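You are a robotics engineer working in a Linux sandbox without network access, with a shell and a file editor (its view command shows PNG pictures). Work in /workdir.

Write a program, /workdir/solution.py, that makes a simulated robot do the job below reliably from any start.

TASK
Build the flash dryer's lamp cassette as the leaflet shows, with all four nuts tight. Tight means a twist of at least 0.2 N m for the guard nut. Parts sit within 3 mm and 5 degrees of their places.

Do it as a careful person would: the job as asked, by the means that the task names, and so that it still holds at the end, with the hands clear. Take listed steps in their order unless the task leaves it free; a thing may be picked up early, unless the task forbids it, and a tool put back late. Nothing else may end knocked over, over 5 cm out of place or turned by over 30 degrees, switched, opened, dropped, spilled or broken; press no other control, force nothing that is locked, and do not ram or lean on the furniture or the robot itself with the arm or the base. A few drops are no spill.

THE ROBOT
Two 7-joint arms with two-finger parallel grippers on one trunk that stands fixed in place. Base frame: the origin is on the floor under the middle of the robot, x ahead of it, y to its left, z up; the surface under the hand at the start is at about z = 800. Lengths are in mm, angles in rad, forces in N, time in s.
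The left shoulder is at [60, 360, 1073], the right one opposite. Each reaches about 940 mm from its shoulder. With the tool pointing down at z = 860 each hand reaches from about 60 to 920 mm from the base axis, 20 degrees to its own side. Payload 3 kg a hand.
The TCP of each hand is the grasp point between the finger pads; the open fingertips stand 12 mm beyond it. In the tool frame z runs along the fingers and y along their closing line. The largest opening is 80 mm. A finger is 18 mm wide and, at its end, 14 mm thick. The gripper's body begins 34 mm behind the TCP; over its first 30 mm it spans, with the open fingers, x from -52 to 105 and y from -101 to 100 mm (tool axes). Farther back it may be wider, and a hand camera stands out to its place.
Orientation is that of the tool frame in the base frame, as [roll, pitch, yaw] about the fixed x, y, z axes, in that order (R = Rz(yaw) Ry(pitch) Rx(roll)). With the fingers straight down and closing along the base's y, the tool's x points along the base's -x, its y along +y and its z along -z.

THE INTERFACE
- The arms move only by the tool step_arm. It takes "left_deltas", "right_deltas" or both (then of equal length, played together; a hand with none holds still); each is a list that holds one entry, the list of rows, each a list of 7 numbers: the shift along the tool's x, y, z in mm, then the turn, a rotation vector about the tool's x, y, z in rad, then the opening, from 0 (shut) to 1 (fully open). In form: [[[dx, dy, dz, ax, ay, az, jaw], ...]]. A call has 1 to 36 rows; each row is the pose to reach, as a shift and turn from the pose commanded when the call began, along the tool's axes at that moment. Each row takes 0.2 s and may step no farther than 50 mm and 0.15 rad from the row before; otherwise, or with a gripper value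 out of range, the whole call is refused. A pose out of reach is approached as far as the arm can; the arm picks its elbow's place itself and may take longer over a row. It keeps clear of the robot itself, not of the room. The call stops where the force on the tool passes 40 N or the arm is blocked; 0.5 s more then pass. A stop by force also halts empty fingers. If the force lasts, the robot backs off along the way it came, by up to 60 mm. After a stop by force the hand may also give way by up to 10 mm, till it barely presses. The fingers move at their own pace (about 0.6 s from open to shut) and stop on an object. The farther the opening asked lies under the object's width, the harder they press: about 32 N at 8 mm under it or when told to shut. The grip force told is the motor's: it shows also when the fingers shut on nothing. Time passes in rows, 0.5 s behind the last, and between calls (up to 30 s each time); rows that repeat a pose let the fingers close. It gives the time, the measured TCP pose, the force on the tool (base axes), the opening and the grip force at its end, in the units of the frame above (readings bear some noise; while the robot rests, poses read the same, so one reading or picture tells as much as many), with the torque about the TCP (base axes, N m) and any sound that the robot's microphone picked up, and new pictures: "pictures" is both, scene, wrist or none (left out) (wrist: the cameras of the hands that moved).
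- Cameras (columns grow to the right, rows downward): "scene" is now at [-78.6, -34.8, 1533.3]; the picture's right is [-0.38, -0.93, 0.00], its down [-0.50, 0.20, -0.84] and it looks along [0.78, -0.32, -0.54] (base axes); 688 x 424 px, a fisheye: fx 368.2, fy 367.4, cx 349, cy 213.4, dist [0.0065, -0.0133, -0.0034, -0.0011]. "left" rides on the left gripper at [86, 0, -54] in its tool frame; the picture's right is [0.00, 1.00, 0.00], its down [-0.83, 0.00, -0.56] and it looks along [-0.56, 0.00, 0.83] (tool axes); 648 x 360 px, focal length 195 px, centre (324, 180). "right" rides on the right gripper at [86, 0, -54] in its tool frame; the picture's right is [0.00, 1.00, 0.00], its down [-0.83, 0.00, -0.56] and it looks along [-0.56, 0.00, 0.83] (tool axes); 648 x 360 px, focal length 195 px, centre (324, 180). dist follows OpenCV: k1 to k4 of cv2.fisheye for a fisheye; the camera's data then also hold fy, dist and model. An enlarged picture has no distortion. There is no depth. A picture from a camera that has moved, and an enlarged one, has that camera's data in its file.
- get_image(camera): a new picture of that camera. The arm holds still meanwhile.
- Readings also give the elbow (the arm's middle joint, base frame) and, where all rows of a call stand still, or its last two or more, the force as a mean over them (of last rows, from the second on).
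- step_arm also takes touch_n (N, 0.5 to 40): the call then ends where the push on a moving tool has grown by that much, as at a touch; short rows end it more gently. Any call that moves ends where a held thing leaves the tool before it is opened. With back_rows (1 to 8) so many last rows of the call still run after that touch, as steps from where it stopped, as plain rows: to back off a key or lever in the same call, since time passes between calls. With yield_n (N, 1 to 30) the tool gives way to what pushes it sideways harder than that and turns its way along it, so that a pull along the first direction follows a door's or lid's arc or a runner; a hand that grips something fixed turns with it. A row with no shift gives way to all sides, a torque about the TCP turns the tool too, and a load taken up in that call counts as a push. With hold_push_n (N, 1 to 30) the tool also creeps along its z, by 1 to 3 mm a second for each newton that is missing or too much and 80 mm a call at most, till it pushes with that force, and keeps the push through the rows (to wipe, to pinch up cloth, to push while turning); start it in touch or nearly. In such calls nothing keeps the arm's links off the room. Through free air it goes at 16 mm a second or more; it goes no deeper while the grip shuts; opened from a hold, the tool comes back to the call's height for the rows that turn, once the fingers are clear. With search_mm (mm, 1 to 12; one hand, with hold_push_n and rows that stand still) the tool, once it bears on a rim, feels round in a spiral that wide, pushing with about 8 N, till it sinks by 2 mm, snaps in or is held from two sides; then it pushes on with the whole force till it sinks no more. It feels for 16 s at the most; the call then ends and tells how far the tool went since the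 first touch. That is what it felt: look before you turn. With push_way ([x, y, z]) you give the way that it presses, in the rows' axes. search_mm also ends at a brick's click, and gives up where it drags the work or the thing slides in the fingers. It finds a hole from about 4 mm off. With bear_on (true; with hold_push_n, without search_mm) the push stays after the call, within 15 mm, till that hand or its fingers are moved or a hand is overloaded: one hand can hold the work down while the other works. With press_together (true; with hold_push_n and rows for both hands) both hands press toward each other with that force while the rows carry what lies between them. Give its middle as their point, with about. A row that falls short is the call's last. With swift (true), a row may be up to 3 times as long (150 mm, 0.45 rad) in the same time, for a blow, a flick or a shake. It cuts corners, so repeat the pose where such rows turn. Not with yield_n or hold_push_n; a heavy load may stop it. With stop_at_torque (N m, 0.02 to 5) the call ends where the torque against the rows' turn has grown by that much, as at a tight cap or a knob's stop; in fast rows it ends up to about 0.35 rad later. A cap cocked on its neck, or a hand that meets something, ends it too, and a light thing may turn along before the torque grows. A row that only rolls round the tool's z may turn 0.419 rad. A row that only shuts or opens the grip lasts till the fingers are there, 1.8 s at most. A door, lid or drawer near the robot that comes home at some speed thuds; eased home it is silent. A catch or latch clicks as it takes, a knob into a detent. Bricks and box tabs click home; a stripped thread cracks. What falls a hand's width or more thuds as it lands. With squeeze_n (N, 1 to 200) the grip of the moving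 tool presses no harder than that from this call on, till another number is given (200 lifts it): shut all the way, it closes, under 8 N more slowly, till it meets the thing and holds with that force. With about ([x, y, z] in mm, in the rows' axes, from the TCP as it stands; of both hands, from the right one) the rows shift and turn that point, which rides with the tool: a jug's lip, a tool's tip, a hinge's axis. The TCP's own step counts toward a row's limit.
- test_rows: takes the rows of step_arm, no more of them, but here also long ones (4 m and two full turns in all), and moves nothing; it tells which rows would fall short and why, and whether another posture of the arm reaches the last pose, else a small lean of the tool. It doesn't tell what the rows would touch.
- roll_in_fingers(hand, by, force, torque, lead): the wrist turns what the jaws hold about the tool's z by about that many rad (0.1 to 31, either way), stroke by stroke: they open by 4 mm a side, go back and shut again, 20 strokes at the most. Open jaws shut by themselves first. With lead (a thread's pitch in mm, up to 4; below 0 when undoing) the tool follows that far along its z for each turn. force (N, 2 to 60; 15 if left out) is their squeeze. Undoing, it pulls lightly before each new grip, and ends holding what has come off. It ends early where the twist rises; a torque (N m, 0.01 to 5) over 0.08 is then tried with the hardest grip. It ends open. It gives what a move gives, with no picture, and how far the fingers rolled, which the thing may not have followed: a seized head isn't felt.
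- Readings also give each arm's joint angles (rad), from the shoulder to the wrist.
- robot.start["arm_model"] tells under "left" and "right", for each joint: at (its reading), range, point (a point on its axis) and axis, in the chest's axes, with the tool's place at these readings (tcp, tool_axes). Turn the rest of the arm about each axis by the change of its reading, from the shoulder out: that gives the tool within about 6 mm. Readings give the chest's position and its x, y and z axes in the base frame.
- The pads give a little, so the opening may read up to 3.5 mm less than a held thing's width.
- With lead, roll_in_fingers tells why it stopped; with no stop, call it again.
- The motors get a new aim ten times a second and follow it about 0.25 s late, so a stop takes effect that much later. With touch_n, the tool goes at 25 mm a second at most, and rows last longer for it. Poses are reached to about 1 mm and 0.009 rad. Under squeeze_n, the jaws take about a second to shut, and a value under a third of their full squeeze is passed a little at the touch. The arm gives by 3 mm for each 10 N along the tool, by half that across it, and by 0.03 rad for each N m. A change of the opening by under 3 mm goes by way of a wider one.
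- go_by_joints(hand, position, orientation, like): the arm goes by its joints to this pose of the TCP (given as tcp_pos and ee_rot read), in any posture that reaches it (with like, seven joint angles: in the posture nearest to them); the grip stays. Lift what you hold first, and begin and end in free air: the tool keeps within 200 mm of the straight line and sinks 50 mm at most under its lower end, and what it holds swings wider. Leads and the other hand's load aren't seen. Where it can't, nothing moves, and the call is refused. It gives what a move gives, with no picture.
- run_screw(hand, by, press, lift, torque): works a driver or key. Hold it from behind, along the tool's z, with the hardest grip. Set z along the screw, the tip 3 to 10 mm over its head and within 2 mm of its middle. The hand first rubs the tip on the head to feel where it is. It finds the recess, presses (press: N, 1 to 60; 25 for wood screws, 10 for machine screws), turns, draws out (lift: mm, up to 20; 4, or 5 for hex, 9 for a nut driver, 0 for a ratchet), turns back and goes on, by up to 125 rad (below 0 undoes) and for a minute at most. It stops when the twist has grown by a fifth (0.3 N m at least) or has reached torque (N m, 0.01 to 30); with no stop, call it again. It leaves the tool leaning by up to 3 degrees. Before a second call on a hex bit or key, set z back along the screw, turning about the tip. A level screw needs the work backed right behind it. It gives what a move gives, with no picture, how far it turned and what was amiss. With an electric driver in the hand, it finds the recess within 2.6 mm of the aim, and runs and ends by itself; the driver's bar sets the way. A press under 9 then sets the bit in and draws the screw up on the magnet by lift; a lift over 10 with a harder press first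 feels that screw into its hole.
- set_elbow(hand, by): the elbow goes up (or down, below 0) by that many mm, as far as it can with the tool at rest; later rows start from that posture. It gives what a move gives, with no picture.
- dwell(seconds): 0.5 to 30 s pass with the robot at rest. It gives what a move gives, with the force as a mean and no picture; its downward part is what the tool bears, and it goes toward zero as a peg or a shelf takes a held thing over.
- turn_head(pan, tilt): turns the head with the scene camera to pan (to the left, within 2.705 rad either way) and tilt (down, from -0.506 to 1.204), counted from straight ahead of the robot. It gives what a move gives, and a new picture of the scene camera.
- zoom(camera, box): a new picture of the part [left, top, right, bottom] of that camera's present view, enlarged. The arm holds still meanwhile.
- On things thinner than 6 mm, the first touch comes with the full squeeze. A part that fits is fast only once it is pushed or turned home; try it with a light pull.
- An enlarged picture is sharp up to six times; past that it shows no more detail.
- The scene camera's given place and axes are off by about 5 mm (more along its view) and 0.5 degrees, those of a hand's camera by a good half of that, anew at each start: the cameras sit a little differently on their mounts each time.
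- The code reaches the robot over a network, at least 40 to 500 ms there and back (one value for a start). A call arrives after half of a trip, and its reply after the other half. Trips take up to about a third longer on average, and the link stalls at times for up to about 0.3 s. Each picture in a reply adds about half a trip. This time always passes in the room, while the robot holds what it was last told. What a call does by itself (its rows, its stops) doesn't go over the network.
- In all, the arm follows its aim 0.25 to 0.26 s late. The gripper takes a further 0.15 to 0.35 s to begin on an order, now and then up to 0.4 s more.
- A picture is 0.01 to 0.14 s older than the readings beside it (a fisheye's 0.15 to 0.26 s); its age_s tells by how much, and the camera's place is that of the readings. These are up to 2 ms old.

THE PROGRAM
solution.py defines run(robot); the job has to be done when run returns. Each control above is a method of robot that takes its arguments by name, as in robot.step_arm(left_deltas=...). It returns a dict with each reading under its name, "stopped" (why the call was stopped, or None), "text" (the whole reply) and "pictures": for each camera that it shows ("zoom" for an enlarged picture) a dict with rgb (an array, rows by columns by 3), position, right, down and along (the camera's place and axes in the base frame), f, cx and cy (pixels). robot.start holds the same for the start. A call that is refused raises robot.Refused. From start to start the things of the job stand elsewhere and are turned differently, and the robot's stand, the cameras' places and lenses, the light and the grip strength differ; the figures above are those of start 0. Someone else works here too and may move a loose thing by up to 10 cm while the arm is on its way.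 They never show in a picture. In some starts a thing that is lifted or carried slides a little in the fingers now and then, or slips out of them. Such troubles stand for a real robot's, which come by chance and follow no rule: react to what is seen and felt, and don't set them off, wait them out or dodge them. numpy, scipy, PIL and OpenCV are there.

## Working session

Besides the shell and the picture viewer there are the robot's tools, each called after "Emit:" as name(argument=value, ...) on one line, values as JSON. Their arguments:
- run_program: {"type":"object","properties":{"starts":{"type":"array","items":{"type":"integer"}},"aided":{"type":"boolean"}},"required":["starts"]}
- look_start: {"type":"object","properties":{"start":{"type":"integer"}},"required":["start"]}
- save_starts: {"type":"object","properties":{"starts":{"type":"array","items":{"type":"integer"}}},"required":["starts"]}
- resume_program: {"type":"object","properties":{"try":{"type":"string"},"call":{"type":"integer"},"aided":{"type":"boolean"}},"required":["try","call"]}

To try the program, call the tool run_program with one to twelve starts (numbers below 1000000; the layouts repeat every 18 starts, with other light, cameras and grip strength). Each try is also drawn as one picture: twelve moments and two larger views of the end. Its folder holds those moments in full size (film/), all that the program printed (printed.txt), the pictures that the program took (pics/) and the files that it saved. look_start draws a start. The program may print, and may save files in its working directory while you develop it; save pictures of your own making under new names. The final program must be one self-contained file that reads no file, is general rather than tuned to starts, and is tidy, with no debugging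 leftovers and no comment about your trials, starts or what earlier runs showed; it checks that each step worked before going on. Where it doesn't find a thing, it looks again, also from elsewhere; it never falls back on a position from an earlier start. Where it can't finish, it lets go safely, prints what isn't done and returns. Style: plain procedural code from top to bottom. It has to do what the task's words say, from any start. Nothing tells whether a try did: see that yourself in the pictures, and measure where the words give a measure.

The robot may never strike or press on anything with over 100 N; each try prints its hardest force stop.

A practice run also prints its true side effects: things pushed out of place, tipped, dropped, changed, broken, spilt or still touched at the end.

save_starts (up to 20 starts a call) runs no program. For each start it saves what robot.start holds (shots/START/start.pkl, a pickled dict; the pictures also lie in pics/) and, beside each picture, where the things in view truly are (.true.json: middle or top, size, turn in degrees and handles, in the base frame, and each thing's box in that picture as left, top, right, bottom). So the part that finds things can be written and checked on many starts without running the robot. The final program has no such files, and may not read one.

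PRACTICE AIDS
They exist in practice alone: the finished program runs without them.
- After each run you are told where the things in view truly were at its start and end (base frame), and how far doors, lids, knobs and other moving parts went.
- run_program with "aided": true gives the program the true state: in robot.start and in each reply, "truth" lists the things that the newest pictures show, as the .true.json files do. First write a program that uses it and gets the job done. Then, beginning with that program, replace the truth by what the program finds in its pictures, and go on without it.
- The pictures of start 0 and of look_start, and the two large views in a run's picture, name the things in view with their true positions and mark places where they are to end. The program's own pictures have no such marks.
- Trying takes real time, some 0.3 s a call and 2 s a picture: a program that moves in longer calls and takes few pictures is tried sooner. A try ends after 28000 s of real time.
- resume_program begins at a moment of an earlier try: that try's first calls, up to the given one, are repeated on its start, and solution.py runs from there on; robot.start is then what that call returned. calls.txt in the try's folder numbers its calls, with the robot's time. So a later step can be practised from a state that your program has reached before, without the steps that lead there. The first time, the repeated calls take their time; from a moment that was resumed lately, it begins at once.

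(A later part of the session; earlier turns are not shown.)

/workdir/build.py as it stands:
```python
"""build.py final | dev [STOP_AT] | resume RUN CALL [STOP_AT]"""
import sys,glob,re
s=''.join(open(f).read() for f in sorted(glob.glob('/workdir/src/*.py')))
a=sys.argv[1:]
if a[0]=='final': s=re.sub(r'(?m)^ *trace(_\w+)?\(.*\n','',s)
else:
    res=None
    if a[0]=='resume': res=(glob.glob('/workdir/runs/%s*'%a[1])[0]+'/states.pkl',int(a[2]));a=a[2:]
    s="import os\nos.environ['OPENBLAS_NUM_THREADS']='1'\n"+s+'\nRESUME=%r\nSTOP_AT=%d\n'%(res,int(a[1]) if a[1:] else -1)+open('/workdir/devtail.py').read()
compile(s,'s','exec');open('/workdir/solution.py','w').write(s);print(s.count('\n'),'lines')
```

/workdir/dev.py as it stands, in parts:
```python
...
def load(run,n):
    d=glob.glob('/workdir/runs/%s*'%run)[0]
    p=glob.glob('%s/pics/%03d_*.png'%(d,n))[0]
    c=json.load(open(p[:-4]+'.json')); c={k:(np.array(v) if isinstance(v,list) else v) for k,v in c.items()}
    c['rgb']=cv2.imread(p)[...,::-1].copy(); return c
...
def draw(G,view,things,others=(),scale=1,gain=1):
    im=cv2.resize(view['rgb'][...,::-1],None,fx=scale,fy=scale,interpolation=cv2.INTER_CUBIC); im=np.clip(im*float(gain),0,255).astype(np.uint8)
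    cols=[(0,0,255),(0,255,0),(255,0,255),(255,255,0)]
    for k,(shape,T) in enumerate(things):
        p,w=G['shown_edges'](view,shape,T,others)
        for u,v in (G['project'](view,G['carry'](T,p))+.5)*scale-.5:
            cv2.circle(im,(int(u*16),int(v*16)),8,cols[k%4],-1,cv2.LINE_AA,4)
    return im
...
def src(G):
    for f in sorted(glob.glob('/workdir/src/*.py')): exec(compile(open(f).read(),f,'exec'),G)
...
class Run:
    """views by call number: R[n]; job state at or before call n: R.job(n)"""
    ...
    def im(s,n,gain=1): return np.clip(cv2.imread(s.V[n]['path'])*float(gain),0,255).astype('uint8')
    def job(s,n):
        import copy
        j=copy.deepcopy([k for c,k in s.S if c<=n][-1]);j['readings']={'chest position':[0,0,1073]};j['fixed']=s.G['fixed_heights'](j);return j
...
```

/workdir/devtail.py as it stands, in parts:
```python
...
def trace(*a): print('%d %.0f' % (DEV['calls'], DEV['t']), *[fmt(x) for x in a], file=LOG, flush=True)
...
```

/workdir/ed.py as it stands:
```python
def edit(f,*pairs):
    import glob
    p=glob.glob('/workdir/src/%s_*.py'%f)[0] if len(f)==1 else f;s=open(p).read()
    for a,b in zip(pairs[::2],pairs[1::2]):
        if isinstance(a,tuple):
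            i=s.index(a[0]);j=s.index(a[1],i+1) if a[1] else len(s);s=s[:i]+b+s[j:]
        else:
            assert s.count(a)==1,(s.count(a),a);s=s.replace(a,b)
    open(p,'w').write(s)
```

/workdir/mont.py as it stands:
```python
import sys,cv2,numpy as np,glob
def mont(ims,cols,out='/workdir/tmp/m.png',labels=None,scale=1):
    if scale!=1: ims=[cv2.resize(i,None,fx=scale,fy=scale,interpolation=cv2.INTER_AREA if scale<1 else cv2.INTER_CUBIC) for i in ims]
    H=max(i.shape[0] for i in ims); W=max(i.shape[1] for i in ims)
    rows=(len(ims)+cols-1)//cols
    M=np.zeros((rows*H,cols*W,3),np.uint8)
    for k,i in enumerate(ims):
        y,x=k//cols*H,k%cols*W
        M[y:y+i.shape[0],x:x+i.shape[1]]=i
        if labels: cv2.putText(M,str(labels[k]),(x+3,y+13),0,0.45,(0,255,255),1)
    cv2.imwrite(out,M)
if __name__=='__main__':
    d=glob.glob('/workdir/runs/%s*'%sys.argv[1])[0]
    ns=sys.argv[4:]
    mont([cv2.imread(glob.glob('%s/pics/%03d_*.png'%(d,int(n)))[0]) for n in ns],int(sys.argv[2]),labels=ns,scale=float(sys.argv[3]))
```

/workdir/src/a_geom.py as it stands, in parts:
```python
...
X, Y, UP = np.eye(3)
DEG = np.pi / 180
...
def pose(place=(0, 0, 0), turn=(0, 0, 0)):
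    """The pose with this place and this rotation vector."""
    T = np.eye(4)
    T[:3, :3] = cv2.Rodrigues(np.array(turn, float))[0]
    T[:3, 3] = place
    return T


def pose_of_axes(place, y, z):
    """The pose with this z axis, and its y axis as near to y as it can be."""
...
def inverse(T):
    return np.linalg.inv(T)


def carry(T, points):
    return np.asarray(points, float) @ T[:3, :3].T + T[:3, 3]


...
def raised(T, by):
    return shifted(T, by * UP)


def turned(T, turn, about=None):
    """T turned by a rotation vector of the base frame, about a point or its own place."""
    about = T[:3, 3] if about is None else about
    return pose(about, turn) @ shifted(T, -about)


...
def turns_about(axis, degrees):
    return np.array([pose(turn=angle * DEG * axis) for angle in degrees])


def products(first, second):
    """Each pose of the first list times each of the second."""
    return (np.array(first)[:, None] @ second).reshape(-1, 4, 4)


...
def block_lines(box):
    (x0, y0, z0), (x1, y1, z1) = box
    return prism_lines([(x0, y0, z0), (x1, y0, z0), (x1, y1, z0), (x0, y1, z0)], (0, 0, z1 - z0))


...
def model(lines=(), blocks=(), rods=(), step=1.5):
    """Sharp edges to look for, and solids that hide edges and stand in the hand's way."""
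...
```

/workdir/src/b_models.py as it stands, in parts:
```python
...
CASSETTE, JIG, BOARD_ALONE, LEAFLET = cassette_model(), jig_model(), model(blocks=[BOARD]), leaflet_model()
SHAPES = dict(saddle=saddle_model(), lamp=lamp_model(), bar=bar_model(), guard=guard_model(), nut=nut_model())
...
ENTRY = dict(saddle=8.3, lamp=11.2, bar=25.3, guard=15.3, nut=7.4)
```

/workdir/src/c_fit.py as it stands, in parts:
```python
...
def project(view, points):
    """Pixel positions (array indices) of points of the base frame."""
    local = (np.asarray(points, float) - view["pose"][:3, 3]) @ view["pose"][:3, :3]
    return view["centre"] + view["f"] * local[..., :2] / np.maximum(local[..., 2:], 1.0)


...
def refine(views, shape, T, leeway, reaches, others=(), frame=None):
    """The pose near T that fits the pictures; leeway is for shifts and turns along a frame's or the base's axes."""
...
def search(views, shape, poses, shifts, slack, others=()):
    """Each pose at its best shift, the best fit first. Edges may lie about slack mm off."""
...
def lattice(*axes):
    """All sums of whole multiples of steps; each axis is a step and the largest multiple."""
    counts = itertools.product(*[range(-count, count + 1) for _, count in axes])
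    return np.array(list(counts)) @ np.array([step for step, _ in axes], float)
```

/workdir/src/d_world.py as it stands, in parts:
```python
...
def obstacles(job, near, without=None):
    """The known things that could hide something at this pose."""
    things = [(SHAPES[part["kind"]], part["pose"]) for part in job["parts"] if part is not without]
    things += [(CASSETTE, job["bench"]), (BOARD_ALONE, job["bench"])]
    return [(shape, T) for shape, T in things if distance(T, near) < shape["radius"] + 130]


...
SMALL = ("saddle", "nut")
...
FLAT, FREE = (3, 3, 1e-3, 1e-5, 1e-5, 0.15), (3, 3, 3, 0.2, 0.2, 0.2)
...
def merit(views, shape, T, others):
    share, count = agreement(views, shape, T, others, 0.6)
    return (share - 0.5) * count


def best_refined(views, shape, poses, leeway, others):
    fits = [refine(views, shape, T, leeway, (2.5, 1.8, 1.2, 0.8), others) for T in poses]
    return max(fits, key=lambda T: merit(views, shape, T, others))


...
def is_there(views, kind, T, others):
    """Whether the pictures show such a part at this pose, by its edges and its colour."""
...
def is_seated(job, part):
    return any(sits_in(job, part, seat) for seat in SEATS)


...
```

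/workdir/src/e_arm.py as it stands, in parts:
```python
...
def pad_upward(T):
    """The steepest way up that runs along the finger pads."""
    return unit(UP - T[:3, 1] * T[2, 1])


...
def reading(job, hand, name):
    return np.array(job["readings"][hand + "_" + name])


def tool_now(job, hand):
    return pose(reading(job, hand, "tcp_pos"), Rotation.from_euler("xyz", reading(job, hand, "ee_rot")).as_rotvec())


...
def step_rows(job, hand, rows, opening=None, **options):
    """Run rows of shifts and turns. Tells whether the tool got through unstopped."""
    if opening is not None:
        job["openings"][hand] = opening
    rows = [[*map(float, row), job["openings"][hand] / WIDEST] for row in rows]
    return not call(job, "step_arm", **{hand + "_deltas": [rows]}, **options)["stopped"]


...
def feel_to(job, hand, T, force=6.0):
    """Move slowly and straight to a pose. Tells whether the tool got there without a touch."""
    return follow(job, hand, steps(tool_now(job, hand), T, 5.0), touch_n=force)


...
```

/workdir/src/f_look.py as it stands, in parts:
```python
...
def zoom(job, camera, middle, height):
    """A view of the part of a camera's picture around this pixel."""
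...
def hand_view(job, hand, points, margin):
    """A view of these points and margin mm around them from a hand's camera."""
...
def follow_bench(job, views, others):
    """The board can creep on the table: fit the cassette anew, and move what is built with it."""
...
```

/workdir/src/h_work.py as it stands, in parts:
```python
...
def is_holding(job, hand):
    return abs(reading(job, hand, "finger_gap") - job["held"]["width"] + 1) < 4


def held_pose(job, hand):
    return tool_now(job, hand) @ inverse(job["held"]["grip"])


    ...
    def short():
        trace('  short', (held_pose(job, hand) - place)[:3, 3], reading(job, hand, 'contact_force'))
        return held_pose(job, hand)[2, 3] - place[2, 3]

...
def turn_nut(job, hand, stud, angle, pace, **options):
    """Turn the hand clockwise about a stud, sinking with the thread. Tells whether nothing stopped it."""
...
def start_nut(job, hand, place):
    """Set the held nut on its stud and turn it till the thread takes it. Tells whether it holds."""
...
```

View /workdir/tmp/m.png

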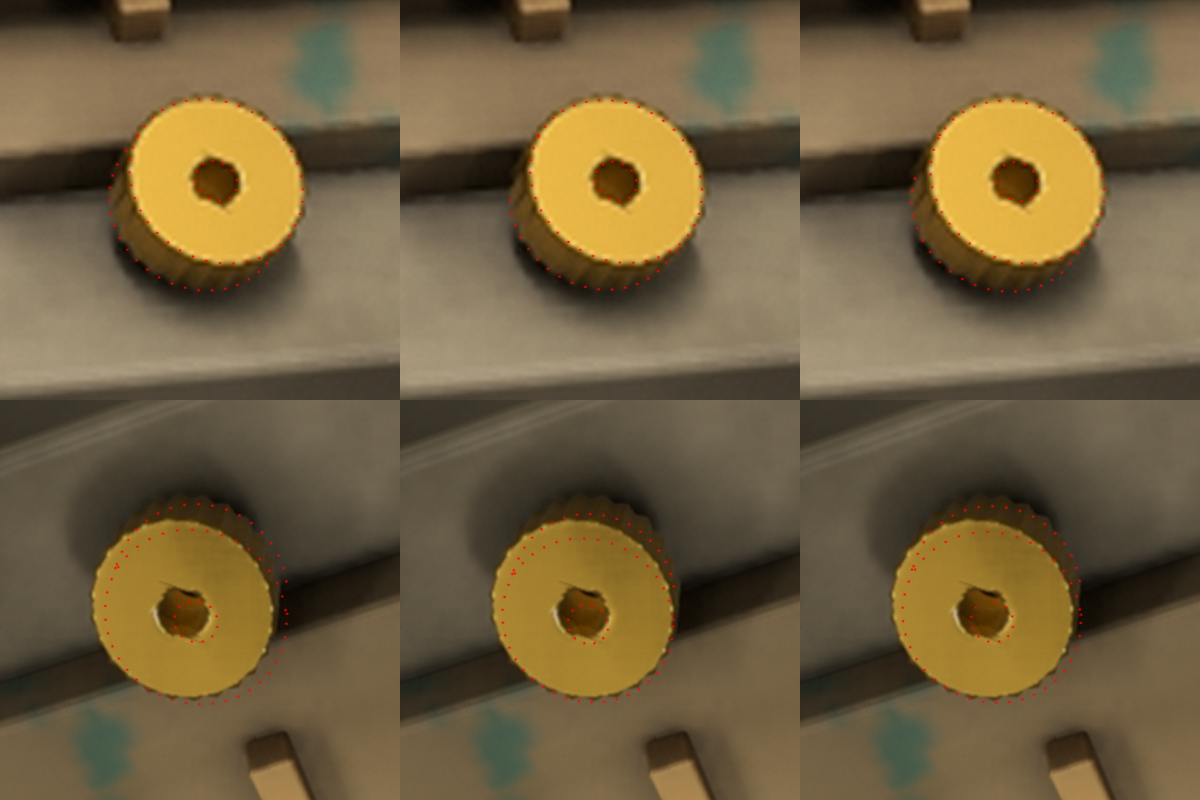

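```bash
cd /workdir && python3 - <<'E'
from ed import edit
edit('b','return model(block_lines(body) + holes, [body], step=2.5)','return model(block_lines(body + [[0.2], [-0.2]]) + holes, [body], step=2.5)',
'guard=15.3, nut=7.4)','guard=15.3, nut=7.4)\nTHREAD = 6.2')
edit('f',('def refit(','    trace(\'  refit'),'''def first_fit(part, view, others):
    """A part's pose in a close view. The earlier view, from farther off, helps to tell which side is up."""
    kind, shape, before = part["kind"], SHAPES[part["kind"]], part["pose"]
    eye = (part["views"] + [view])[0]["pose"][:3, 3]
    sight = pose_of_axes(eye, Y, before[:3, 3] - eye)[:3, :3].T
    turns = [turned(before, k * DEG * UP) for k in ((0, -8, 8) if kind in SMALL else (0, -1.5, 1.5, -3, 3))]
    T = search([view], shape, turns, lattice(*zip(2 * sight, (4, 4, 10))), 2, others)[0]
    T = best_refined([view], shape, [T], leeway_of(kind), others)
    if kind not in SMALL:
        return T
    lies = products(turns_about(X, (0, 90, 180, 270)), turns_about(UP, (0, 90) if kind == "saddle" else (0,)))
    fits = []
    for lie in (*lies, *products(turns_about(Y, (90, 270)), turns_about(UP, (0, 90)))):
        pairs = [([v], best_refined([v], shape, [P @ lie], FREE, others))
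                 for v, P in zip([view] + part["views"], (T, before))]
        fits.append((sum(merit(views, shape, P, others) for views, P in pairs), pairs[0][1]))
    return max(fits, key=lambda fit: fit[0])[1]


def refit(job, part, view, rough):
    """Fit a part's pose to a new view. Tells whether that shows the part there."""
    kind, shape, others = part["kind"], SHAPES[part["kind"]], obstacles(job, part["pose"], part)
    views = [view] if rough else part["views"] + [view]
    T = first_fit(part, view, others) if rough else best_refined(views, shape, [part["pose"]], leeway_of(kind), others)
''',
'if refit(job, part, part["views"] + views, rough):','if refit(job, part, views[0], rough):',
('def check_grip','def follow_bench'),'''def check_grip(job, hand):
    """Fit how the held part sits in the fingers, and where the cassette under it is by now."""
    part = job["held"]
    kind, shape = part["kind"], SHAPES[part["kind"]]
    skin = carry(tool_now(job, hand) @ inverse(part["grip"]), shape["skin"])
    close = skin if kind in SMALL else carry(tool_now(job, hand), [(0, 0, 10), (100, 0, 10)])
    views = [whole_view(job, hand), hand_view(job, hand, np.vstack([close, close - 25 * UP]), 12)]
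    tool = views[-1]["tool"]
    frame = pose_of_axes(tool[:3, 3], tool[:3, 1], pad_upward(tool))
    T = tool @ inverse(part["grip"])
    pitches = [turned(T, k * (4 if kind in SMALL else 1.5) * DEG * tool[:3, 1], tool[:3, 3]) for k in range(-6, 7)]
    shifts = lattice((frame[:3, 0], 12), (frame[:3, 2], 8))
    T, slid = (refine(views, shape, start, (2, 0.5, 2, 0.01, 0.1, 0.01), (2, 1.5, 1, 0.6), frame=frame)
               for start in (T, search(views, shape, pitches, shifts, 1)[0]))
    trace('  grip', inverse(part['grip']), '->', inverse(tool) @ T, inverse(tool) @ slid, merit(views, shape, T, ()), merit(views, shape, slid, ()))
    if merit(views, shape, slid, ()) > 1.2 * merit(views, shape, T, ()):
        T = slid
    if is_there(views, kind, T, ()):
        part["grip"] = inverse(T) @ tool
    follow_bench(job, views, [(shape, T)])


''',
'def scene_view(','''def whole_view(job, hand):
    return zoom(job, hand, np.zeros(2), np.inf)


def scene_view(''')
edit('d','def tints(rgb):','''def leeway_of(kind):
    return FREE if kind in SMALL else (3, 3, 3, 0.03, 0.03, 0.1)


def tints(rgb):''')
edit('h',('def start_nut','def best_stroke'),'''def start_nut(job, hand, place):
    """Set the held nut on its stud and turn it till the thread takes it. Tells whether it holds."""
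    if feel_to(job, hand, raised(place, 2) @ job["held"]["grip"]) or not is_holding(job, hand):
        return False
    trace('  nut off', (held_pose(job, hand) - place)[:3, 3], reading(job, hand, 'contact_force'))
    turn_nut(job, hand, place[:3, 3], 120 * DEG, 0.2, hold_push_n=4, push_way=downward(job, hand))
    now = tool_now(job, hand)
    trace('  nut off', (held_pose(job, hand) - place)[:3, 3], reading(job, hand, 'contact_force'))
    holds = not feel_to(job, hand, raised(now, 7), 11) and is_holding(job, hand)
    trace('  pull', holds, (tool_now(job, hand) - now)[:3, 3], reading(job, hand, 'contact_force'))
    return holds


''',
'def back_off','''def downward(job, hand):
    """The way down, in the tool's axes."""
    return (-tool_now(job, hand)[2, :3]).tolist()


def back_off''',
('    def short():','def insert'),'''    def miss():
        trace('  short', (held_pose(job, hand) - place)[:3, 3], reading(job, hand, 'contact_force'))
        return (held_pose(job, hand) - place)[:3, 3]

    for _ in range(3):
        feel_to(job, hand, raised(place, -3) @ part["grip"])
        if miss()[2] < 1.2 or not is_holding(job, hand):
            break
        step_rows(job, hand, [np.zeros(6)] * 2, hold_push_n=8, search_mm=2.5, push_way=downward(job, hand))
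        if miss()[2] > ENTRY[part["kind"]] - 2 or np.hypot(*miss()[:2]) > 4:
            return False
    return miss()[2] < 1.2 and is_holding(job, hand)


''',
'entry if kind == "nut" else 0)','THREAD if kind == "nut" else 0)',
'[hand_view(job, hand, carry(job["bench"], CASSETTE["skin"]), 5)]','[whole_view(job, hand)]')
E
python3 build.py dev; grep -n -B12 -A25 'holding' runs/015_start0/log.txt | grep -v 'there?\|bench' | awk '/STATE 13 open/{f=1} f' | cut -c1-160 | head -5; grep -n 'leaves\|left the\|slip\|thud' runs/015_*/log.txt | cut -c1-300
```

```text
1758 lines
runs/015_start0/log.txt:200:143 282     ! step_arm stopped in row 12 (left hand): the held thing left the tool; the commanded pose is now the measured one
```

Emit:
run_program(starts=[0,3,13,6,10,11], aided=true)

```text
start 0: the program ran to its end; ended at 653 s after 375 calls; force stops 0; side effects: none; picture: runs/016_start0/film.png
truly, at the start (base frame, mm): lamp saddle middle [613.0, 317.0, 824.0], turned 0.0 degrees; lamp saddle middle [877.0, 242.0, 812.0], turned -93.0 degrees; lamp saddle middle [519.0, -24.0, 824.0], turned -120.0 degrees; lamp saddle middle [851.0, -9.0, 824.0], turned 154.0 degrees; lamp saddle middle [522.0, 82.0, 824.0], turned 53.0 degrees; lamp saddle middle [684.0, 380.0, 812.0], turned -10.0 degrees; lamp saddle middle [887.0, 296.0, 812.0], turned -88.0 degrees; lamp saddle middle [758.0, 376.0, 812.0], turned 96.0 degrees; quartz lamp middle [716.0, 230.0, 829.0], turned -90.0 degrees; quartz lamp middle [754.0, 230.0, 829.0], turned -90.0 degrees; quartz lamp middle [792.0, 230.0, 829.0], turned -90.0 degrees; quartz lamp middle [774.0, 103.0, 818.0], turned 180.0 degrees; keeper bar middle [547.0, 230.0, 825.0], turned -90.0 degrees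; keeper bar middle [547.0, -290.0, 825.0], turned -90.0 degrees; lamp guard middle [745.0, -290.0, 822.0], turned -90.0 degrees; guard nut middle [866.0, -134.0, 811.0], turned -68.0 degrees
truly, at the end (base frame, mm): lamp saddle middle [694.0, 58.0, 832.0], turned 90.0 degrees; lamp saddle middle [618.0, 57.0, 832.0], turned 90.0 degrees; lamp saddle middle [656.0, 57.0, 832.0], turned -90.0 degrees; lamp saddle middle [656.0, -119.0, 832.0], turned 90.0 degrees; lamp saddle middle [732.0, 58.0, 832.0], turned 90.0 degrees; lamp saddle middle [694.0, -118.0, 832.0], turned 90.0 degrees; lamp saddle middle [618.0, -118.0, 832.0], turned 90.0 degrees; lamp saddle middle [732.0, -119.0, 832.0], turned 90.0 degrees; quartz lamp middle [656.0, -30.0, 838.0], turned -90.0 degrees; quartz lamp middle [694.0, -31.0, 838.0], turned -90.0 degrees; quartz lamp middle [732.0, -32.0, 838.0], turned -90.0 degrees; quartz lamp middle [774.0, 103.0, 818.0], turned 180.0 degrees; keeper bar middle [547.0, 230.0, 825.0], turned -90.0 degrees; keeper bar middle [547.0, -290.0, 825.0], turned -90.0 degrees; lamp guard middle [745.0, -290.0, 822.0], turned -90.0 degrees; guard nut middle [866.0, -134.0, 811.0], turned -68.0 degrees
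a saddle slipped out of the fingers
stopped: no lamp can be gripped

start 3: the program ran to its end; ended at 506 s after 286 calls; force stops 0; side effects: none; picture: runs/016_start3/film.png
truly, at the start (base frame, mm): lamp saddle middle [667.0, 235.0, 824.0], turned 133.0 degrees; lamp saddle middle [486.0, 235.0, 810.0], turned 139.0 degrees; lamp saddle middle [533.0, 39.0, 824.0], turned 24.0 degrees; lamp saddle middle [875.0, 141.0, 812.0], turned 103.0 degrees; lamp saddle middle [491.0, 108.0, 812.0], turned 0.0 degrees; lamp saddle middle [825.0, -42.0, 824.0], turned 21.0 degrees; lamp saddle middle [525.0, -4.0, 824.0], turned -32.0 degrees; lamp saddle middle [808.0, -173.0, 824.0], turned 12.0 degrees; quartz lamp middle [716.0, 180.0, 829.0], turned -90.0 degrees; quartz lamp middle [754.0, 180.0, 829.0], turned -90.0 degrees; quartz lamp middle [792.0, 180.0, 829.0], turned -90.0 degrees; quartz lamp middle [613.0, 364.0, 806.0], turned 164.0 degrees; keeper bar middle [547.0, 180.0, 825.0], turned -90.0 degrees; keeper bar middle [547.0, -340.0, 825.0], turned -90.0 degrees; lamp guard middle [734.0, -351.0, 822.0], turned -67.0 degrees; guard nut middle [524.0, -94.0, 820.0], turned -71.0 degrees
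truly, at the end (base frame, mm): lamp saddle middle [694.0, 7.0, 832.0], turned -90.0 degrees; lamp saddle middle [618.0, -168.0, 832.0], turned -89.0 degrees; lamp saddle middle [655.0, 7.0, 832.0], turned 89.0 degrees; lamp saddle middle [617.0, 7.0, 832.0], turned -90.0 degrees; lamp saddle middle [693.0, -169.0, 832.0], turned -90.0 degrees; lamp saddle middle [655.0, -169.0, 832.0], turned -90.0 degrees; lamp saddle middle [732.0, 7.0, 832.0], turned 90.0 degrees; lamp saddle middle [732.0, -169.0, 832.0], turned -90.0 degrees; quartz lamp middle [732.0, -82.0, 838.0], turned -90.0 degrees; quartz lamp middle [694.0, -82.0, 838.0], turned -90.0 degrees; quartz lamp middle [656.0, -82.0, 838.0], turned -90.0 degrees; quartz lamp middle [613.0, 364.0, 806.0], turned 164.0 degrees; keeper bar middle [547.0, 180.0, 825.0], turned -90.0 degrees; keeper bar middle [547.0, -340.0, 825.0], turned -90.0 degrees; lamp guard middle [734.0, -351.0, 822.0], turned -67.0 degrees; guard nut middle [524.0, -94.0, 820.0], turned -71.0 degrees
stopped: no lamp can be gripped

start 13: the program ran to its end; ended at 426 s after 200 calls; force stops 0; side effects: none; picture: runs/016_start13/film.png
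truly, at the start (base frame, mm): lamp saddle middle [606.0, 137.0, 824.0], turned 9.0 degrees; lamp saddle middle [601.0, 392.0, 812.0], turned 26.0 degrees; lamp saddle middle [625.0, 414.0, 812.0], turned -49.0 degrees; lamp saddle middle [872.0, 258.0, 812.0], turned 131.0 degrees; lamp saddle middle [498.0, 293.0, 817.0], turned -71.0 degrees; lamp saddle middle [671.0, 333.0, 824.0], turned 135.0 degrees; lamp saddle middle [527.0, -121.0, 824.0], turned -91.0 degrees; lamp saddle middle [489.0, 75.0, 810.0], turned -155.0 degrees; quartz lamp middle [716.0, 230.0, 829.0], turned -90.0 degrees; quartz lamp middle [754.0, 230.0, 829.0], turned -90.0 degrees; quartz lamp middle [792.0, 230.0, 829.0], turned -90.0 degrees; quartz lamp middle [830.0, 230.0, 829.0], turned -90.0 degrees; keeper bar middle [547.0, 230.0, 825.0], turned -90.0 degrees; keeper bar middle [547.0, -290.0, 825.0], turned -90.0 degrees; lamp guard middle [745.0, -290.0, 822.0], turned -90.0 degrees; guard nut middle [686.0, -430.0, 812.0], turned 131.0 degrees
truly, at the end (base frame, mm): lamp saddle middle [732.0, 57.0, 832.0], turned 89.0 degrees; lamp saddle middle [694.0, -119.0, 832.0], turned -89.0 degrees; lamp saddle middle [694.0, 58.0, 832.0], turned -90.0 degrees; lamp saddle middle [872.0, 258.0, 812.0], turned 131.0 degrees; lamp saddle middle [732.0, -118.0, 832.0], turned 90.0 degrees; lamp saddle middle [656.0, 58.0, 832.0], turned -90.0 degrees; lamp saddle middle [618.0, 58.0, 832.0], turned 90.0 degrees; lamp saddle middle [656.0, -119.0, 832.0], turned -90.0 degrees; quartz lamp middle [716.0, 230.0, 829.0], turned -90.0 degrees; quartz lamp middle [754.0, 230.0, 829.0], turned -90.0 degrees; quartz lamp middle [792.0, 230.0, 829.0], turned -90.0 degrees; quartz lamp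 middle [830.0, 230.0, 829.0], turned -90.0 degrees; keeper bar middle [547.0, 230.0, 825.0], turned -90.0 degrees; keeper bar middle [547.0, -290.0, 825.0], turned -90.0 degrees; lamp guard middle [745.0, -290.0, 822.0], turned -90.0 degrees; guard nut middle [686.0, -430.0, 812.0], turned 131.0 degrees
stopped: no saddle can be gripped

start 6: the program ran to its end; ended at 902 s after 665 calls; force stops 0; side effects: none; picture: runs/016_start6/film.png
truly, at the start (base frame, mm): lamp saddle middle [690.0, 410.0, 812.0], turned -21.0 degrees; lamp saddle middle [684.0, 175.0, 824.0], turned 10.0 degrees; lamp saddle middle [536.0, -38.0, 824.0], turned -47.0 degrees; lamp saddle middle [592.0, 383.0, 812.0], turned -158.0 degrees; lamp saddle middle [540.0, 93.0, 824.0], turned -160.0 degrees; lamp saddle middle [721.0, 359.0, 824.0], turned 152.0 degrees; lamp saddle middle [600.0, 301.0, 824.0], turned 82.0 degrees; lamp saddle middle [853.0, 93.0, 824.0], turned 145.0 degrees; quartz lamp middle [716.0, 230.0, 829.0], turned -90.0 degrees; quartz lamp middle [754.0, 230.0, 829.0], turned -90.0 degrees; quartz lamp middle [792.0, 230.0, 829.0], turned -90.0 degrees; quartz lamp middle [830.0, 230.0, 829.0], turned -90.0 degrees; keeper bar middle [547.0, 230.0, 825.0], turned -90.0 degrees; keeper bar middle [547.0, -290.0, 825.0], turned -90.0 degrees; lamp guard middle [745.0, -290.0, 822.0], turned -90.0 degrees; guard nut middle [825.0, -24.0, 820.0], turned 179.0 degrees
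truly, at the end (base frame, mm): lamp saddle middle [661.0, 64.0, 838.0], turned 90.0 degrees; lamp saddle middle [624.0, -112.0, 838.0], turned 91.0 degrees; lamp saddle middle [700.0, -112.0, 838.0], turned 91.0 degrees; lamp saddle middle [698.0, 64.0, 838.0], turned -89.0 degrees; lamp saddle middle [738.0, -112.0, 838.0], turned -90.0 degrees; lamp saddle middle [622.0, 63.0, 838.0], turned -90.0 degrees; lamp saddle middle [737.0, 64.0, 838.0], turned 91.0 degrees; lamp saddle middle [662.0, -112.0, 838.0], turned -90.0 degrees; quartz lamp middle [737.0, -25.0, 844.0], turned -90.0 degrees; quartz lamp middle [699.0, -25.0, 844.0], turned -90.0 degrees; quartz lamp middle [662.0, -25.0, 844.0], turned -89.0 degrees; quartz lamp middle [623.0, -24.0, 844.0], turned -90.0 degrees; keeper bar middle [680.0, 64.0, 855.0], turned 0.0 degrees; keeper bar middle [681.0, -111.0, 855.0], turned 0.0 degrees; lamp guard middle [681.0, -24.0, 870.0], turned -90.0 degrees; guard nut middle [608.0, 148.0, 820.0], turned 7.0 degrees
stopped: dev: no progress

start 10: the program ran to its end; ended at 590 s after 377 calls; force stops 0; side effects: none; picture: runs/016_start10/film.png
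truly, at the start (base frame, mm): lamp saddle middle [652.0, 133.0, 824.0], turned -8.0 degrees; lamp saddle middle [832.0, 13.0, 824.0], turned 58.0 degrees; lamp saddle middle [787.0, 337.0, 810.0], turned -89.0 degrees; lamp saddle middle [631.0, 70.0, 824.0], turned -104.0 degrees; lamp saddle middle [499.0, 204.0, 812.0], turned 2.0 degrees; lamp saddle middle [588.0, 228.0, 824.0], turned 178.0 degrees; lamp saddle middle [593.0, 347.0, 812.0], turned -85.0 degrees; lamp saddle middle [684.0, 338.0, 812.0], turned 3.0 degrees; quartz lamp middle [716.0, 180.0, 829.0], turned -90.0 degrees; quartz lamp middle [754.0, 180.0, 829.0], turned -90.0 degrees; quartz lamp middle [792.0, 180.0, 829.0], turned -90.0 degrees; quartz lamp middle [867.0, 266.0, 806.0], turned 91.0 degrees; keeper bar middle [547.0, 180.0, 825.0], turned -90.0 degrees; keeper bar middle [547.0, -340.0, 825.0], turned -90.0 degrees; lamp guard middle [785.0, -345.0, 822.0], turned -177.0 degrees; guard nut middle [518.0, 4.0, 820.0], turned 162.0 degrees
truly, at the end (base frame, mm): lamp saddle middle [732.0, -168.0, 832.0], turned -90.0 degrees; lamp saddle middle [656.0, 8.0, 832.0], turned 90.0 degrees; lamp saddle middle [618.0, -168.0, 832.0], turned -90.0 degrees; lamp saddle middle [694.0, 8.0, 832.0], turned -90.0 degrees; lamp saddle middle [618.0, 8.0, 832.0], turned 90.0 degrees; lamp saddle middle [694.0, -168.0, 832.0], turned 90.0 degrees; lamp saddle middle [732.0, 8.0, 832.0], turned -90.0 degrees; lamp saddle middle [656.0, -168.0, 832.0], turned 90.0 degrees; quartz lamp middle [732.0, -80.0, 838.0], turned -90.0 degrees; quartz lamp middle [694.0, -81.0, 838.0], turned -90.0 degrees; quartz lamp middle [656.0, -81.0, 838.0], turned -90.0 degrees; quartz lamp middle [867.0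, 266.0, 806.0], turned 91.0 degrees; keeper bar middle [547.0, 180.0, 825.0], turned -90.0 degrees; keeper bar middle [547.0, -340.0, 825.0], turned -90.0 degrees; lamp guard middle [785.0, -345.0, 822.0], turned -177.0 degrees; guard nut middle [518.0, 4.0, 820.0], turned 162.0 degrees
stopped: no lamp can be gripped

start 11: the program ran to its end; ended at 446 s after 266 calls; force stops 0; side effects: none; picture: runs/016_start11/film.png
truly, at the start (base frame, mm): lamp saddle middle [559.0, 407.0, 824.0], turned -174.0 degrees; lamp saddle middle [814.0, 96.0, 824.0], turned 35.0 degrees; lamp saddle middle [892.0, 324.0, 812.0], turned -102.0 degrees; lamp saddle middle [524.0, 116.0, 824.0], turned -122.0 degrees; lamp saddle middle [601.0, 170.0, 824.0], turned 134.0 degrees; lamp saddle middle [669.0, 230.0, 824.0], turned -41.0 degrees; lamp saddle middle [812.0, 51.0, 824.0], turned -88.0 degrees; lamp saddle middle [537.0, -21.0, 824.0], turned -73.0 degrees; quartz lamp middle [716.0, 280.0, 829.0], turned -90.0 degrees; quartz lamp middle [769.0, 456.0, 806.0], turned -1.0 degrees; quartz lamp middle [792.0, 280.0, 829.0], turned -90.0 degrees; quartz lamp middle [830.0, 280.0, 829.0], turned -90.0 degrees; keeper bar middle [547.0, 280.0, 825.0], turned -90.0 degrees; keeper bar middle [547.0, -240.0, 825.0], turned -90.0 degrees; lamp guard middle [797.0, -321.0, 822.0], turned 11.0 degrees; guard nut middle [619.0, -189.0, 820.0], turned 112.0 degrees
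truly, at the end (base frame, mm): lamp saddle middle [695.0, 107.0, 832.0], turned -90.0 degrees; lamp saddle middle [732.0, -69.0, 832.0], turned 90.0 degrees; lamp saddle middle [619.0, -68.0, 832.0], turned 90.0 degrees; lamp saddle middle [732.0, 107.0, 832.0], turned -90.0 degrees; lamp saddle middle [657.0, 107.0, 832.0], turned -90.0 degrees; lamp saddle middle [619.0, 108.0, 832.0], turned 90.0 degrees; lamp saddle middle [656.0, -69.0, 832.0], turned 90.0 degrees; lamp saddle middle [694.0, -68.0, 832.0], turned 90.0 degrees; quartz lamp middle [732.0, 19.0, 838.0], turned -90.0 degrees; quartz lamp middle [769.0, 456.0, 806.0], turned -1.0 degrees; quartz lamp middle [695.0, 19.0, 838.0], turned -90.0 degrees; quartz lamp middle [657.0, 19.0, 838.0], turned -90.0 degrees; keeper bar middle [547.0, 280.0, 825.0], turned -90.0 degrees; keeper bar middle [547.0, -240.0, 825.0], turned -90.0 degrees; lamp guard middle [797.0, -321.0, 822.0], turned 11.0 degrees; guard nut middle [619.0, -189.0, 820.0], turned 112.0 degrees
stopped: no lamp can be gripped
```

```bash
cd /workdir; awk '/STATE 4 open/{f=1} f' runs/016_start6/log.txt | grep -v 'travel\|there? \|rests' | cut -c1-170 | head -75; for s in 0 3 13 10 11; do echo == $s; tail -9 runs/016_start$s/log.txt | grep -v travel | cut -c1-150; done
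```

```text
396 549 STATE 4 open; real 740 cpu 43
404 554 STATE 4 open; real 754 cpu 44
404 554 PLAN right nut <587.8 -385.6 820.1 y0.2 t3.2> <586.7 -385.6 826.5 y-179.8 t166.8> 40.00 True 1.83
406 560   refit nut <587.8 -385.6 820.1 y0.2 t3.2> -> <586.2 -386.1 821.1 y-0.1 t2.3>
408 563   refit nut <586.9 -386.1 819.6 y-0.2 t0.0> -> <586.4 -386.1 820.5 y-0.5 t1.1>
408 563  replan (<586.6 -386.1 826.1 y179.4 t170.0> <0.4 0.0 6.5 y180.0 t170.0> 40.00 True 1.26)
410 566   at part (0.25 1.02 0.14) (0.10 0.60 -0.40)
412 568   holding 26.50 29.60 (0.30 -0.80 -0.70)
412 568  put False <605.6 144.9 821.1 y105.0 t10.0> 5.99
415 574   grip <0.5 0.0 6.3 y180.0 t170.0> -> <-1.5 0.0 7.1 y180.0 t172.1> <-0.8 -0.0 6.6 y-180.0 t170.4> 37.30 44.84
415 574   bench (-0.13 0.67 0.00) 4.71 (0.68 95)
416 578     ! step_arm touch 10
416 578   aside (0.99 1.23 -0.71)
419 580   refit nut <605.8 144.0 819.6 y105.0 t0.0> -> <605.7 142.9 819.7 y113.0 t1.6>
419 580 STATE 4 open; real 781 cpu 45
419 580 PLAN left nut <605.5 143.0 819.6 y113.0 t0.0> <605.5 143.0 826.1 y113.0 t180.0> 40.00 True 0.50
422 592   refit nut <605.5 143.0 819.6 y113.0 t0.0> -> <605.9 142.4 817.3 y104.9 t0.9>
424 595   refit nut <605.5 143.3 819.6 y105.0 t0.0> -> <605.6 143.3 819.0 y105.2 t1.2>
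424 595  replan (<605.5 143.6 826.1 y115.3 t180.0> <-0.0 0.0 6.5 y180.0 t180.0> 40.00 True 0.02)
426 598   at part (0.19 -0.96 -0.92) (0.30 0.10 -0.30)
428 601   holding 26.20 29.70 (-0.40 0.50 -0.80)
428 601  put True <763.0 59.0 869.6 y-9.7 t0.0> 0.00
431 604   grip <0.8 0.0 5.5 y180.0 t180.0> -> <-0.3 -0.0 6.2 y180.0 t179.7> <-0.6 -0.1 6.5 y-180.0 t179.0> 47.36 49.00
431 604   bench (0.13 -0.15 0.00) 4.79 (0.62 297)
434 606   grip <-0.3 -0.0 6.2 y180.0 t179.7> -> <-0.5 -0.0 6.4 y180.0 t179.3> <-0.7 -0.0 6.5 y-180.0 t179.1> 45.33 47.00
434 606   bench (0.12 0.03 0.00) 4.69 (0.75 228)
436 608     ! step_arm touch 2 
436 608   nut off (-0.67 -1.11 5.98) (0.60 -0.10 0.20)
437 611   nut off (0.03 -0.81 5.39) (5.70 -1.10 4.30)
438 612   pull False (-0.30 0.20 0.10) (-1.30 0.10 -7.10)
438 612  put True <763.3 58.8 869.6 y-9.7 t0.0> 0.01
441 617   grip <-0.5 -0.0 6.4 y180.0 t179.3> -> <-1.6 -0.1 9.1 y-180.0 t175.4> <-2.2 -0.1 9.5 y-180.0 t175.0> 45.45 39.62
441 617   bench (0.96 0.05 0.00) 4.52 (0.36 298)
444 619   grip <-1.6 -0.1 9.1 y-180.0 t175.4> -> <-1.8 -0.1 9.4 y-180.0 t175.5> <-3.7 -0.1 10.5 y-180.0 t174.8> 33.10 32.04
444 619   bench (0.53 0.02 0.00) 4.53 (0.32 309)
445 620     ! step_arm touch 1 
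446 621     ! step_arm touch 3 
446 621   nut off (0.51 -0.47 12.55) (0.00 0.00 -0.90)
447 625   nut off (-0.17 0.16 12.84) (0.00 1.20 3.40)
448 626   pull False (-0.70 -0.40 4.40) (-0.20 0.30 -0.20)
448 626  put True <764.3 58.9 869.6 y-9.7 t0.0> 0.05
451 631   grip <-1.8 -0.1 9.4 y-180.0 t175.5> -> <-2.4 -0.2 9.6 y-180.0 t174.3> <-2.9 -0.2 10.0 y-180.0 t174.2> 40.81 38.00
451 631   bench (-0.18 1.09 -0.00) 4.98 (0.28 326)
454 633   grip <-2.4 -0.2 9.6 y-180.0 t174.3> -> <-2.3 -0.1 9.7 y-180.0 t175.0> <-2.9 -0.1 10.0 y180.0 t174.5> 40.49 45.74
454 633   bench (0.22 -0.07 0.00) 4.45 (0.30 308)
455 635     ! step_arm touch 1 
456 636     ! step_arm touch 3 
456 636   nut off (-0.03 0.60 12.55) (-0.40 -0.10 0.50)
457 639   nut off (1.19 1.29 11.54) (2.10 3.90 4.20)
458 640   pull False (-1.30 -1.40 3.20) (-2.60 1.00 -2.80)
458 640  put True <764.3 58.9 869.6 y-9.7 t0.0> 0.06
461 646   grip <-2.3 -0.1 9.7 y-180.0 t175.0> -> <-2.5 -0.1 10.5 y-180.0 t178.4> <-2.6 -0.0 10.6 y-180.0 t178.8> 42.10 42.88
461 646   bench (-0.74 -0.04 -0.00) 4.41 (0.27 330)
462 648     ! step_arm touch 4 
462 648  put False <606.7 145.5 819.9 y-60.0 t1.6> 5.75
465 651   grip <-2.5 -0.1 10.5 y-180.0 t178.4> -> <-2.8 -0.2 10.4 y-180.0 t177.5> <-2.8 -0.2 10.4 y-180.0 t177.5> 49.00 49.00
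465 651   bench (-0.33 0.01 -0.00) 4.59 (0.21 185)
466 654     ! step_arm touch 9 
466 654   aside (0.77 -1.28 -0.97)
469 657   refit nut <606.9 145.4 819.6 y-60.0 t0.0> -> <606.7 146.0 819.5 y-52.0 t0.4>
469 657 STATE 4 open; real 931 cpu 49
469 657 PLAN left nut <606.7 146.0 819.6 y-52.0 t0.0> <606.7 146.0 826.1 y118.0 t180.0> 40.00 True 0.00
471 660   refit nut <606.7 146.0 819.6 y-52.0 t0.0> -> <607.5 144.8 817.3 y-43.9 t0.5>
473 662   refit nut <607.0 145.9 819.6 y-43.8 t0.0> -> <607.2 145.7 818.8 y-43.7 t1.1>
473 662  replan (<607.0 146.1 826.1 y116.5 t180.0> <-0.0 0.0 6.5 y180.0 t180.0> 40.00 True 0.01)
475 665   at part (0.87 -1.18 0.78) (-0.60 -0.40 -0.20)
477 667   holding 24.50 29.60 (-0.40 0.20 -1.10)
477 667  put True <764.3 58.9 869.6 y-9.7 t0.0> 0.00
480 671   grip <1.3 0.0 7.2 y180.0 t180.0> -> <0.4 -0.0 7.9 y180.0 t178.9> <0.0 -0.0 8.3 y180.0 t178.1> 44.00 40.30
480 671   bench (0.47 0.07 0.00) 4.65 (0.28 312)
481 673     ! step_arm touch 4 
481 673  put True <764.3 58.9 869.6 y-9.7 t0.0> 0.01
484 675   grip <0.4 -0.0 7.9 y180.0 t178.9> -> <0.2 -0.1 8.1 y180.0 t178.9> <0.2 -0.1 8.1 y180.0 t178.9> 47.00 47.00
484 675   bench (0.24 0.10 0.00) 4.46 (0.28 300)
487 676   grip <0.2 -0.1 8.1 y180.0 t178.9> -> <0.3 -0.1 8.1 y180.0 t178.6> <-0.0 -0.1 8.3 y180.0 t178.4> 47.88 45.81
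== 0
373 650   refit lamp <772.1 101.2 818.1 y179.4 t0.0> -> <785.8 102.4 806.4 y-179.8 t0.1>
373 650    there? lamp <785.8 102.4 806.4 y-179.8 t0.1> 1.00 18 0.97
373 650    there? lamp <773.2 103.0 818.2 y179.8 t0.0> 0.72 123 0.84
375 653   refit lamp <773.2 103.0 818.2 y179.8 t0.0> -> <772.3 102.7 813.0 y-180.0 t0.2>
375 653    there? lamp <772.3 102.7 813.0 y-180.0 t0.2> 0.87 105 0.72
375 653  replan None
375 653 STATE 8 open; real 831 cpu 54
== 3
282 498 PLAN left lamp <614.2 363.4 806.1 y164.3 t0.0> <614.2 363.4 813.1 y164.3 t180.0> 27.00 True 0.56
284 503   refit lamp <614.2 363.4 806.1 y164.3 t0.0> -> <612.2 362.9 790.8 y164.2 t0.7>
284 503    there? lamp <612.2 362.9 790.8 y164.2 t0.7> 0.71 150 0.92
286 505   refit lamp <612.2 362.9 790.8 y164.2 t0.7> -> <611.6 363.1 786.9 y164.3 t0.5>
286 505    there? lamp <611.6 363.1 786.9 y164.3 t0.5> 0.64 137 0.90
286 505  replan None
286 505 STATE 8 open; real 676 cpu 38
== 13
195 417   grip <0.2 -0.1 6.4 y90.0 t179.2> -> <0.1 -0.1 6.4 y90.0 t179.3> <0.0 -0.1 6.5 y90.0 t179.3> 78.37 78.39
195 417    there? saddle <656.0 -116.7 843.9 y90.4 t0.4> 0.96 174 0.00
195 417   bench (-0.18 0.05 0.00) 0.17 (0.64 539)
197 422     ! step_arm touch 3 
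197 422   short (-0.27 0.10 0.29) (1.40 0.50 0.50)
197 422   short (-0.27 0.10 0.29) (1.40 0.50 0.50)
200 425   refit saddle <655.9 -118.4 831.8 y90.0 t0.0> -> <655.9 -118.6 831.8 y90.1 t1.2>
200 425    there? saddle <655.9 -118.6 831.8 y90.1 t1.2> 1.00 104 0.00
200 425 STATE 12 open; real 528 cpu 40
== 10
372 583   grip <0.2 0.0 4.7 y179.7 t179.7> -> <0.1 -0.0 4.3 y179.7 t179.4> <0.0 -0.0 3.8 y179.7 t179.0> 63.28 57.61
372 583    there? lamp <656.7 -80.9 852.0 y-90.1 t0.2> 0.93 152 0.68
372 583   bench (0.32 0.03 0.01) 1.76 (0.79 677)
374 587     ! step_arm touch 4 
374 587   short (0.06 -0.63 0.29) (-0.10 -1.50 0.10)
374 587   short (0.06 -0.63 0.29) (-0.10 -1.50 0.10)
377 589   refit lamp <656.1 -80.1 837.7 y-89.9 t0.0> -> <656.3 -80.4 837.8 y-89.5 t0.2>
377 589    there? lamp <656.3 -80.4 837.8 y-89.5 t0.2> 0.82 114 0.81
377 589 STATE 8 open; real 758 cpu 57
== 11
261 440   grip <-0.2 0.1 3.2 y-179.9 t179.2> -> <-0.3 0.2 3.1 y180.0 t179.1> <-0.3 0.2 2.3 y180.0 t178.6> 65.08 62.36
261 440    there? lamp <656.2 19.4 854.1 y-89.7 t0.4> 0.87 180 0.61
261 440   bench (0.20 0.13 -0.00) 0.36 (0.77 723)
263 443     ! step_arm touch 4 
263 443   short (0.50 -1.15 -0.10) (-0.30 -0.70 1.00)
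263 443   short (0.50 -1.15 -0.10) (-0.30 -0.70 1.00)
266 446   refit lamp <656.4 19.7 838.0 y-90.0 t0.0> -> <656.7 19.0 837.2 y-90.2 t0.3>
266 446    there? lamp <656.7 19.0 837.2 y-90.2 t0.3> 0.86 118 0.71
266 446 STATE 8 open; real 632 cpu 32
```

```bash
cd /workdir && python3 - <<'E'
from dev import *
src(globals())
for s in (11,13,10):
    R=Run(globals(),'016_start%d'%s);job=R.job(999)
    trace(s,len(job['parts']),job['leaflet'],[(p['kind'],p['pose']) for p in job['parts'] if not is_seated(job,p) and p['kind'] in ('saddle','lamp')])
E
grep 'there? lamp' runs/016_start11/log.txt | head -12; grep -c . runs/016_start11/log.txt; for s in 0 3 6 10 11 13; do grep -c 'first touch' runs/016_start$s/log.txt; done
```

```text
11 19 <897.9 28.1 803.3 y-1.3 t29.2> ((lamp <858.9 290.2 806.6 y90.1 t0.0>))
13 19 <907.7 -42.1 803.0 y0.4 t29.1> ((lamp <859.2 237.4 806.2 y90.0 t0.0>) (lamp <753.6 229.7 828.7 y90.1 t0.0>) (lamp <715.6 229.8 828.7 y90.1 t0.0>) (lamp <791.5 229.8 828.7 y90.0 t0.0>) (saddle <872.2 257.7 811.8 y131.2 t1.0>))
10 19 <943.3 -52.7 802.9 y-3.4 t29.6> ((lamp <866.2 264.9 806.2 y92.1 t0.0>))
37 74    there? lamp <858.9 290.2 806.6 y90.1 t0.0> 0.80 129 0.92
37 74    there? lamp <715.3 279.5 829.1 y90.0 t0.0> 0.49 389 0.95
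37 74    there? lamp <791.2 279.6 829.1 y90.0 t0.0> 0.50 403 0.96
37 74    there? lamp <766.6 454.9 806.6 y179.8 t0.0> 0.63 280 0.96
204 358    there? lamp <858.9 290.1 806.6 y90.0 t0.0> 0.82 124 0.93
204 358    there? lamp <715.4 279.3 829.1 y90.0 t0.0> 0.49 386 0.95
204 358    there? lamp <791.2 279.5 829.1 y90.0 t0.0> 0.48 390 0.96
204 358    there? lamp <766.6 454.7 806.6 y179.8 t0.0> 0.11 282 0.00
209 367    there? lamp <829.5 280.2 829.1 y90.1 t0.0> 0.69 277 0.94
211 374    there? lamp <715.8 279.7 826.0 y90.1 t1.5> 0.60 149 0.91
213 377    there? lamp <715.7 279.7 826.5 y90.0 t1.5> 0.79 129 0.80
220 387    there? lamp <732.0 18.8 872.3 y-89.8 t1.8> 0.93 160 0.56
357
3
6
2
6
4
1
```

```bash
cd /workdir && python3 - <<'E'
from dev import *
src(globals());G=globals()
R=Run(G,'016_start11');job=R.job(40);S=SHAPES['lamp']
ims=[]
Ts=[pose((x,279.6,829.1),90*DEG*UP) for x in (791.2,829.5)]
v=R[33];u=project(v,Ts[0][:3,3])
ims.append(cv2.getRectSubPix(draw(G,v,[(S,T) for T in Ts],scale=2),(1000,360),tuple(u*2)))
ims.append(np.hstack([cv2.resize(R.im(n),(360,360)) for n in (33,200,198)])[:,:1000])
mont(ims,1,scale=1)
E
```

```text
(no output)
```

View /workdir/tmp/m.png

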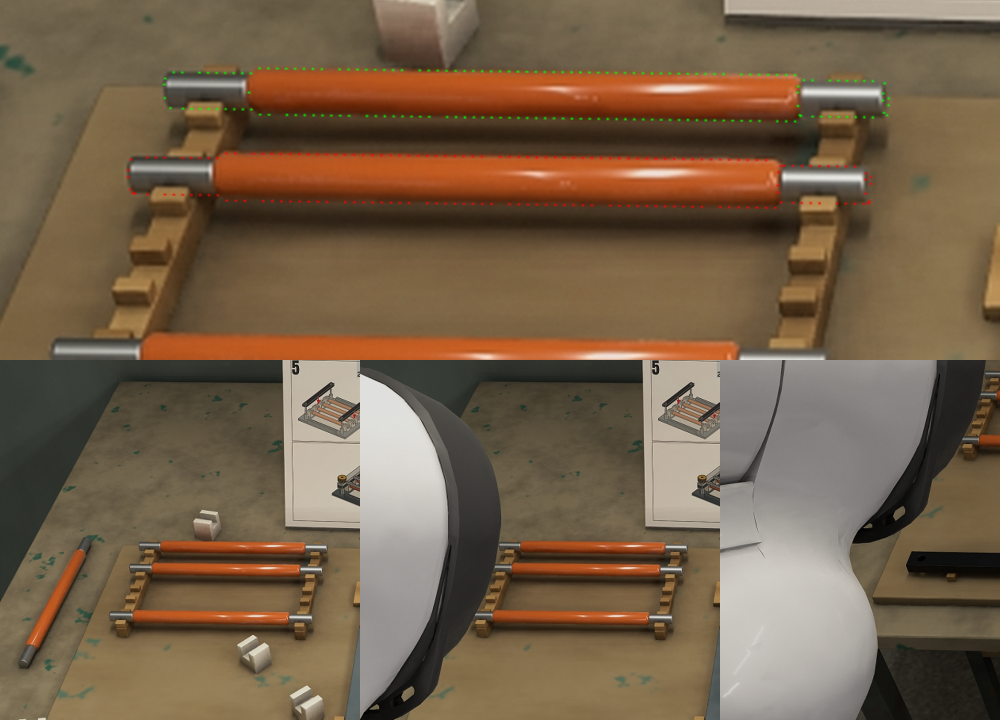

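```bash
cd /workdir && cat t11.py; python3 - <<'E'
import json,glob
for s in range(18):
    f=glob.glob('/workdir/shots/%d/pics/*scene*.true.json'%s)[0];t=json.load(open(f))
    if s==0: print(str(t)[:300])
E
```

```text
from dev import *
src(globals());R=Run(globals(),'012');job=R.job(37);O=pickle.load(open('tmp/sc.pkl','rb'))
ims=[]
for V,C in [([R[n] for n in range(31,38)],job['bench'][:3,3]),(O[13][0][:5],O[13][1]),([R[68],R[40]],job['bench'][:3,3])]:
    job['bench']=pose(C);b=V[0].get('board');b=board_tint(job,V[1]) if b is None else b
    P,t,seen=top_view(V,C[:2]+(-230,-520),(540,1040),C[2]+4);t-=b
    u=np.clip(128+t*(100,250,200),0,255).astype('uint8');m=cv2.medianBlur(u,31);d=(u.astype('float32')-m)/(100,250,200)
    old=likeness('saddle',t)*seen
    new=np.clip(np.min([(d[...,0]-.1)/.25,(t[...,2]-.04)/.06,(t[...,1]+.25)/.05],0),0,1)*seen
    g=lambda a:np.dstack([(a*255).astype('uint8')]*3)
    ims+=[x[::-1,::-1] for x in (u[...,[2,0,1]],g(old),g(new))]
mont(ims,3,scale=.85)
{'time_s': 0.0, 'things': [{'name': 'lamp saddle', 'centre': [613.0, 317.0, 824.0], 'size': [20.0, 24.0, 24.0], 'yaw': 0.0, 'tilt': 0, 'foot_top_z': [812.0, 836.0], 'box': [117, 326, 130, 341]}, {'name': 'lamp saddle', 'centre': [877.0, 242.0, 812.0], 'size': [20.0, 24.0, 24.0], 'yaw': -93.0, 'tilt'
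```

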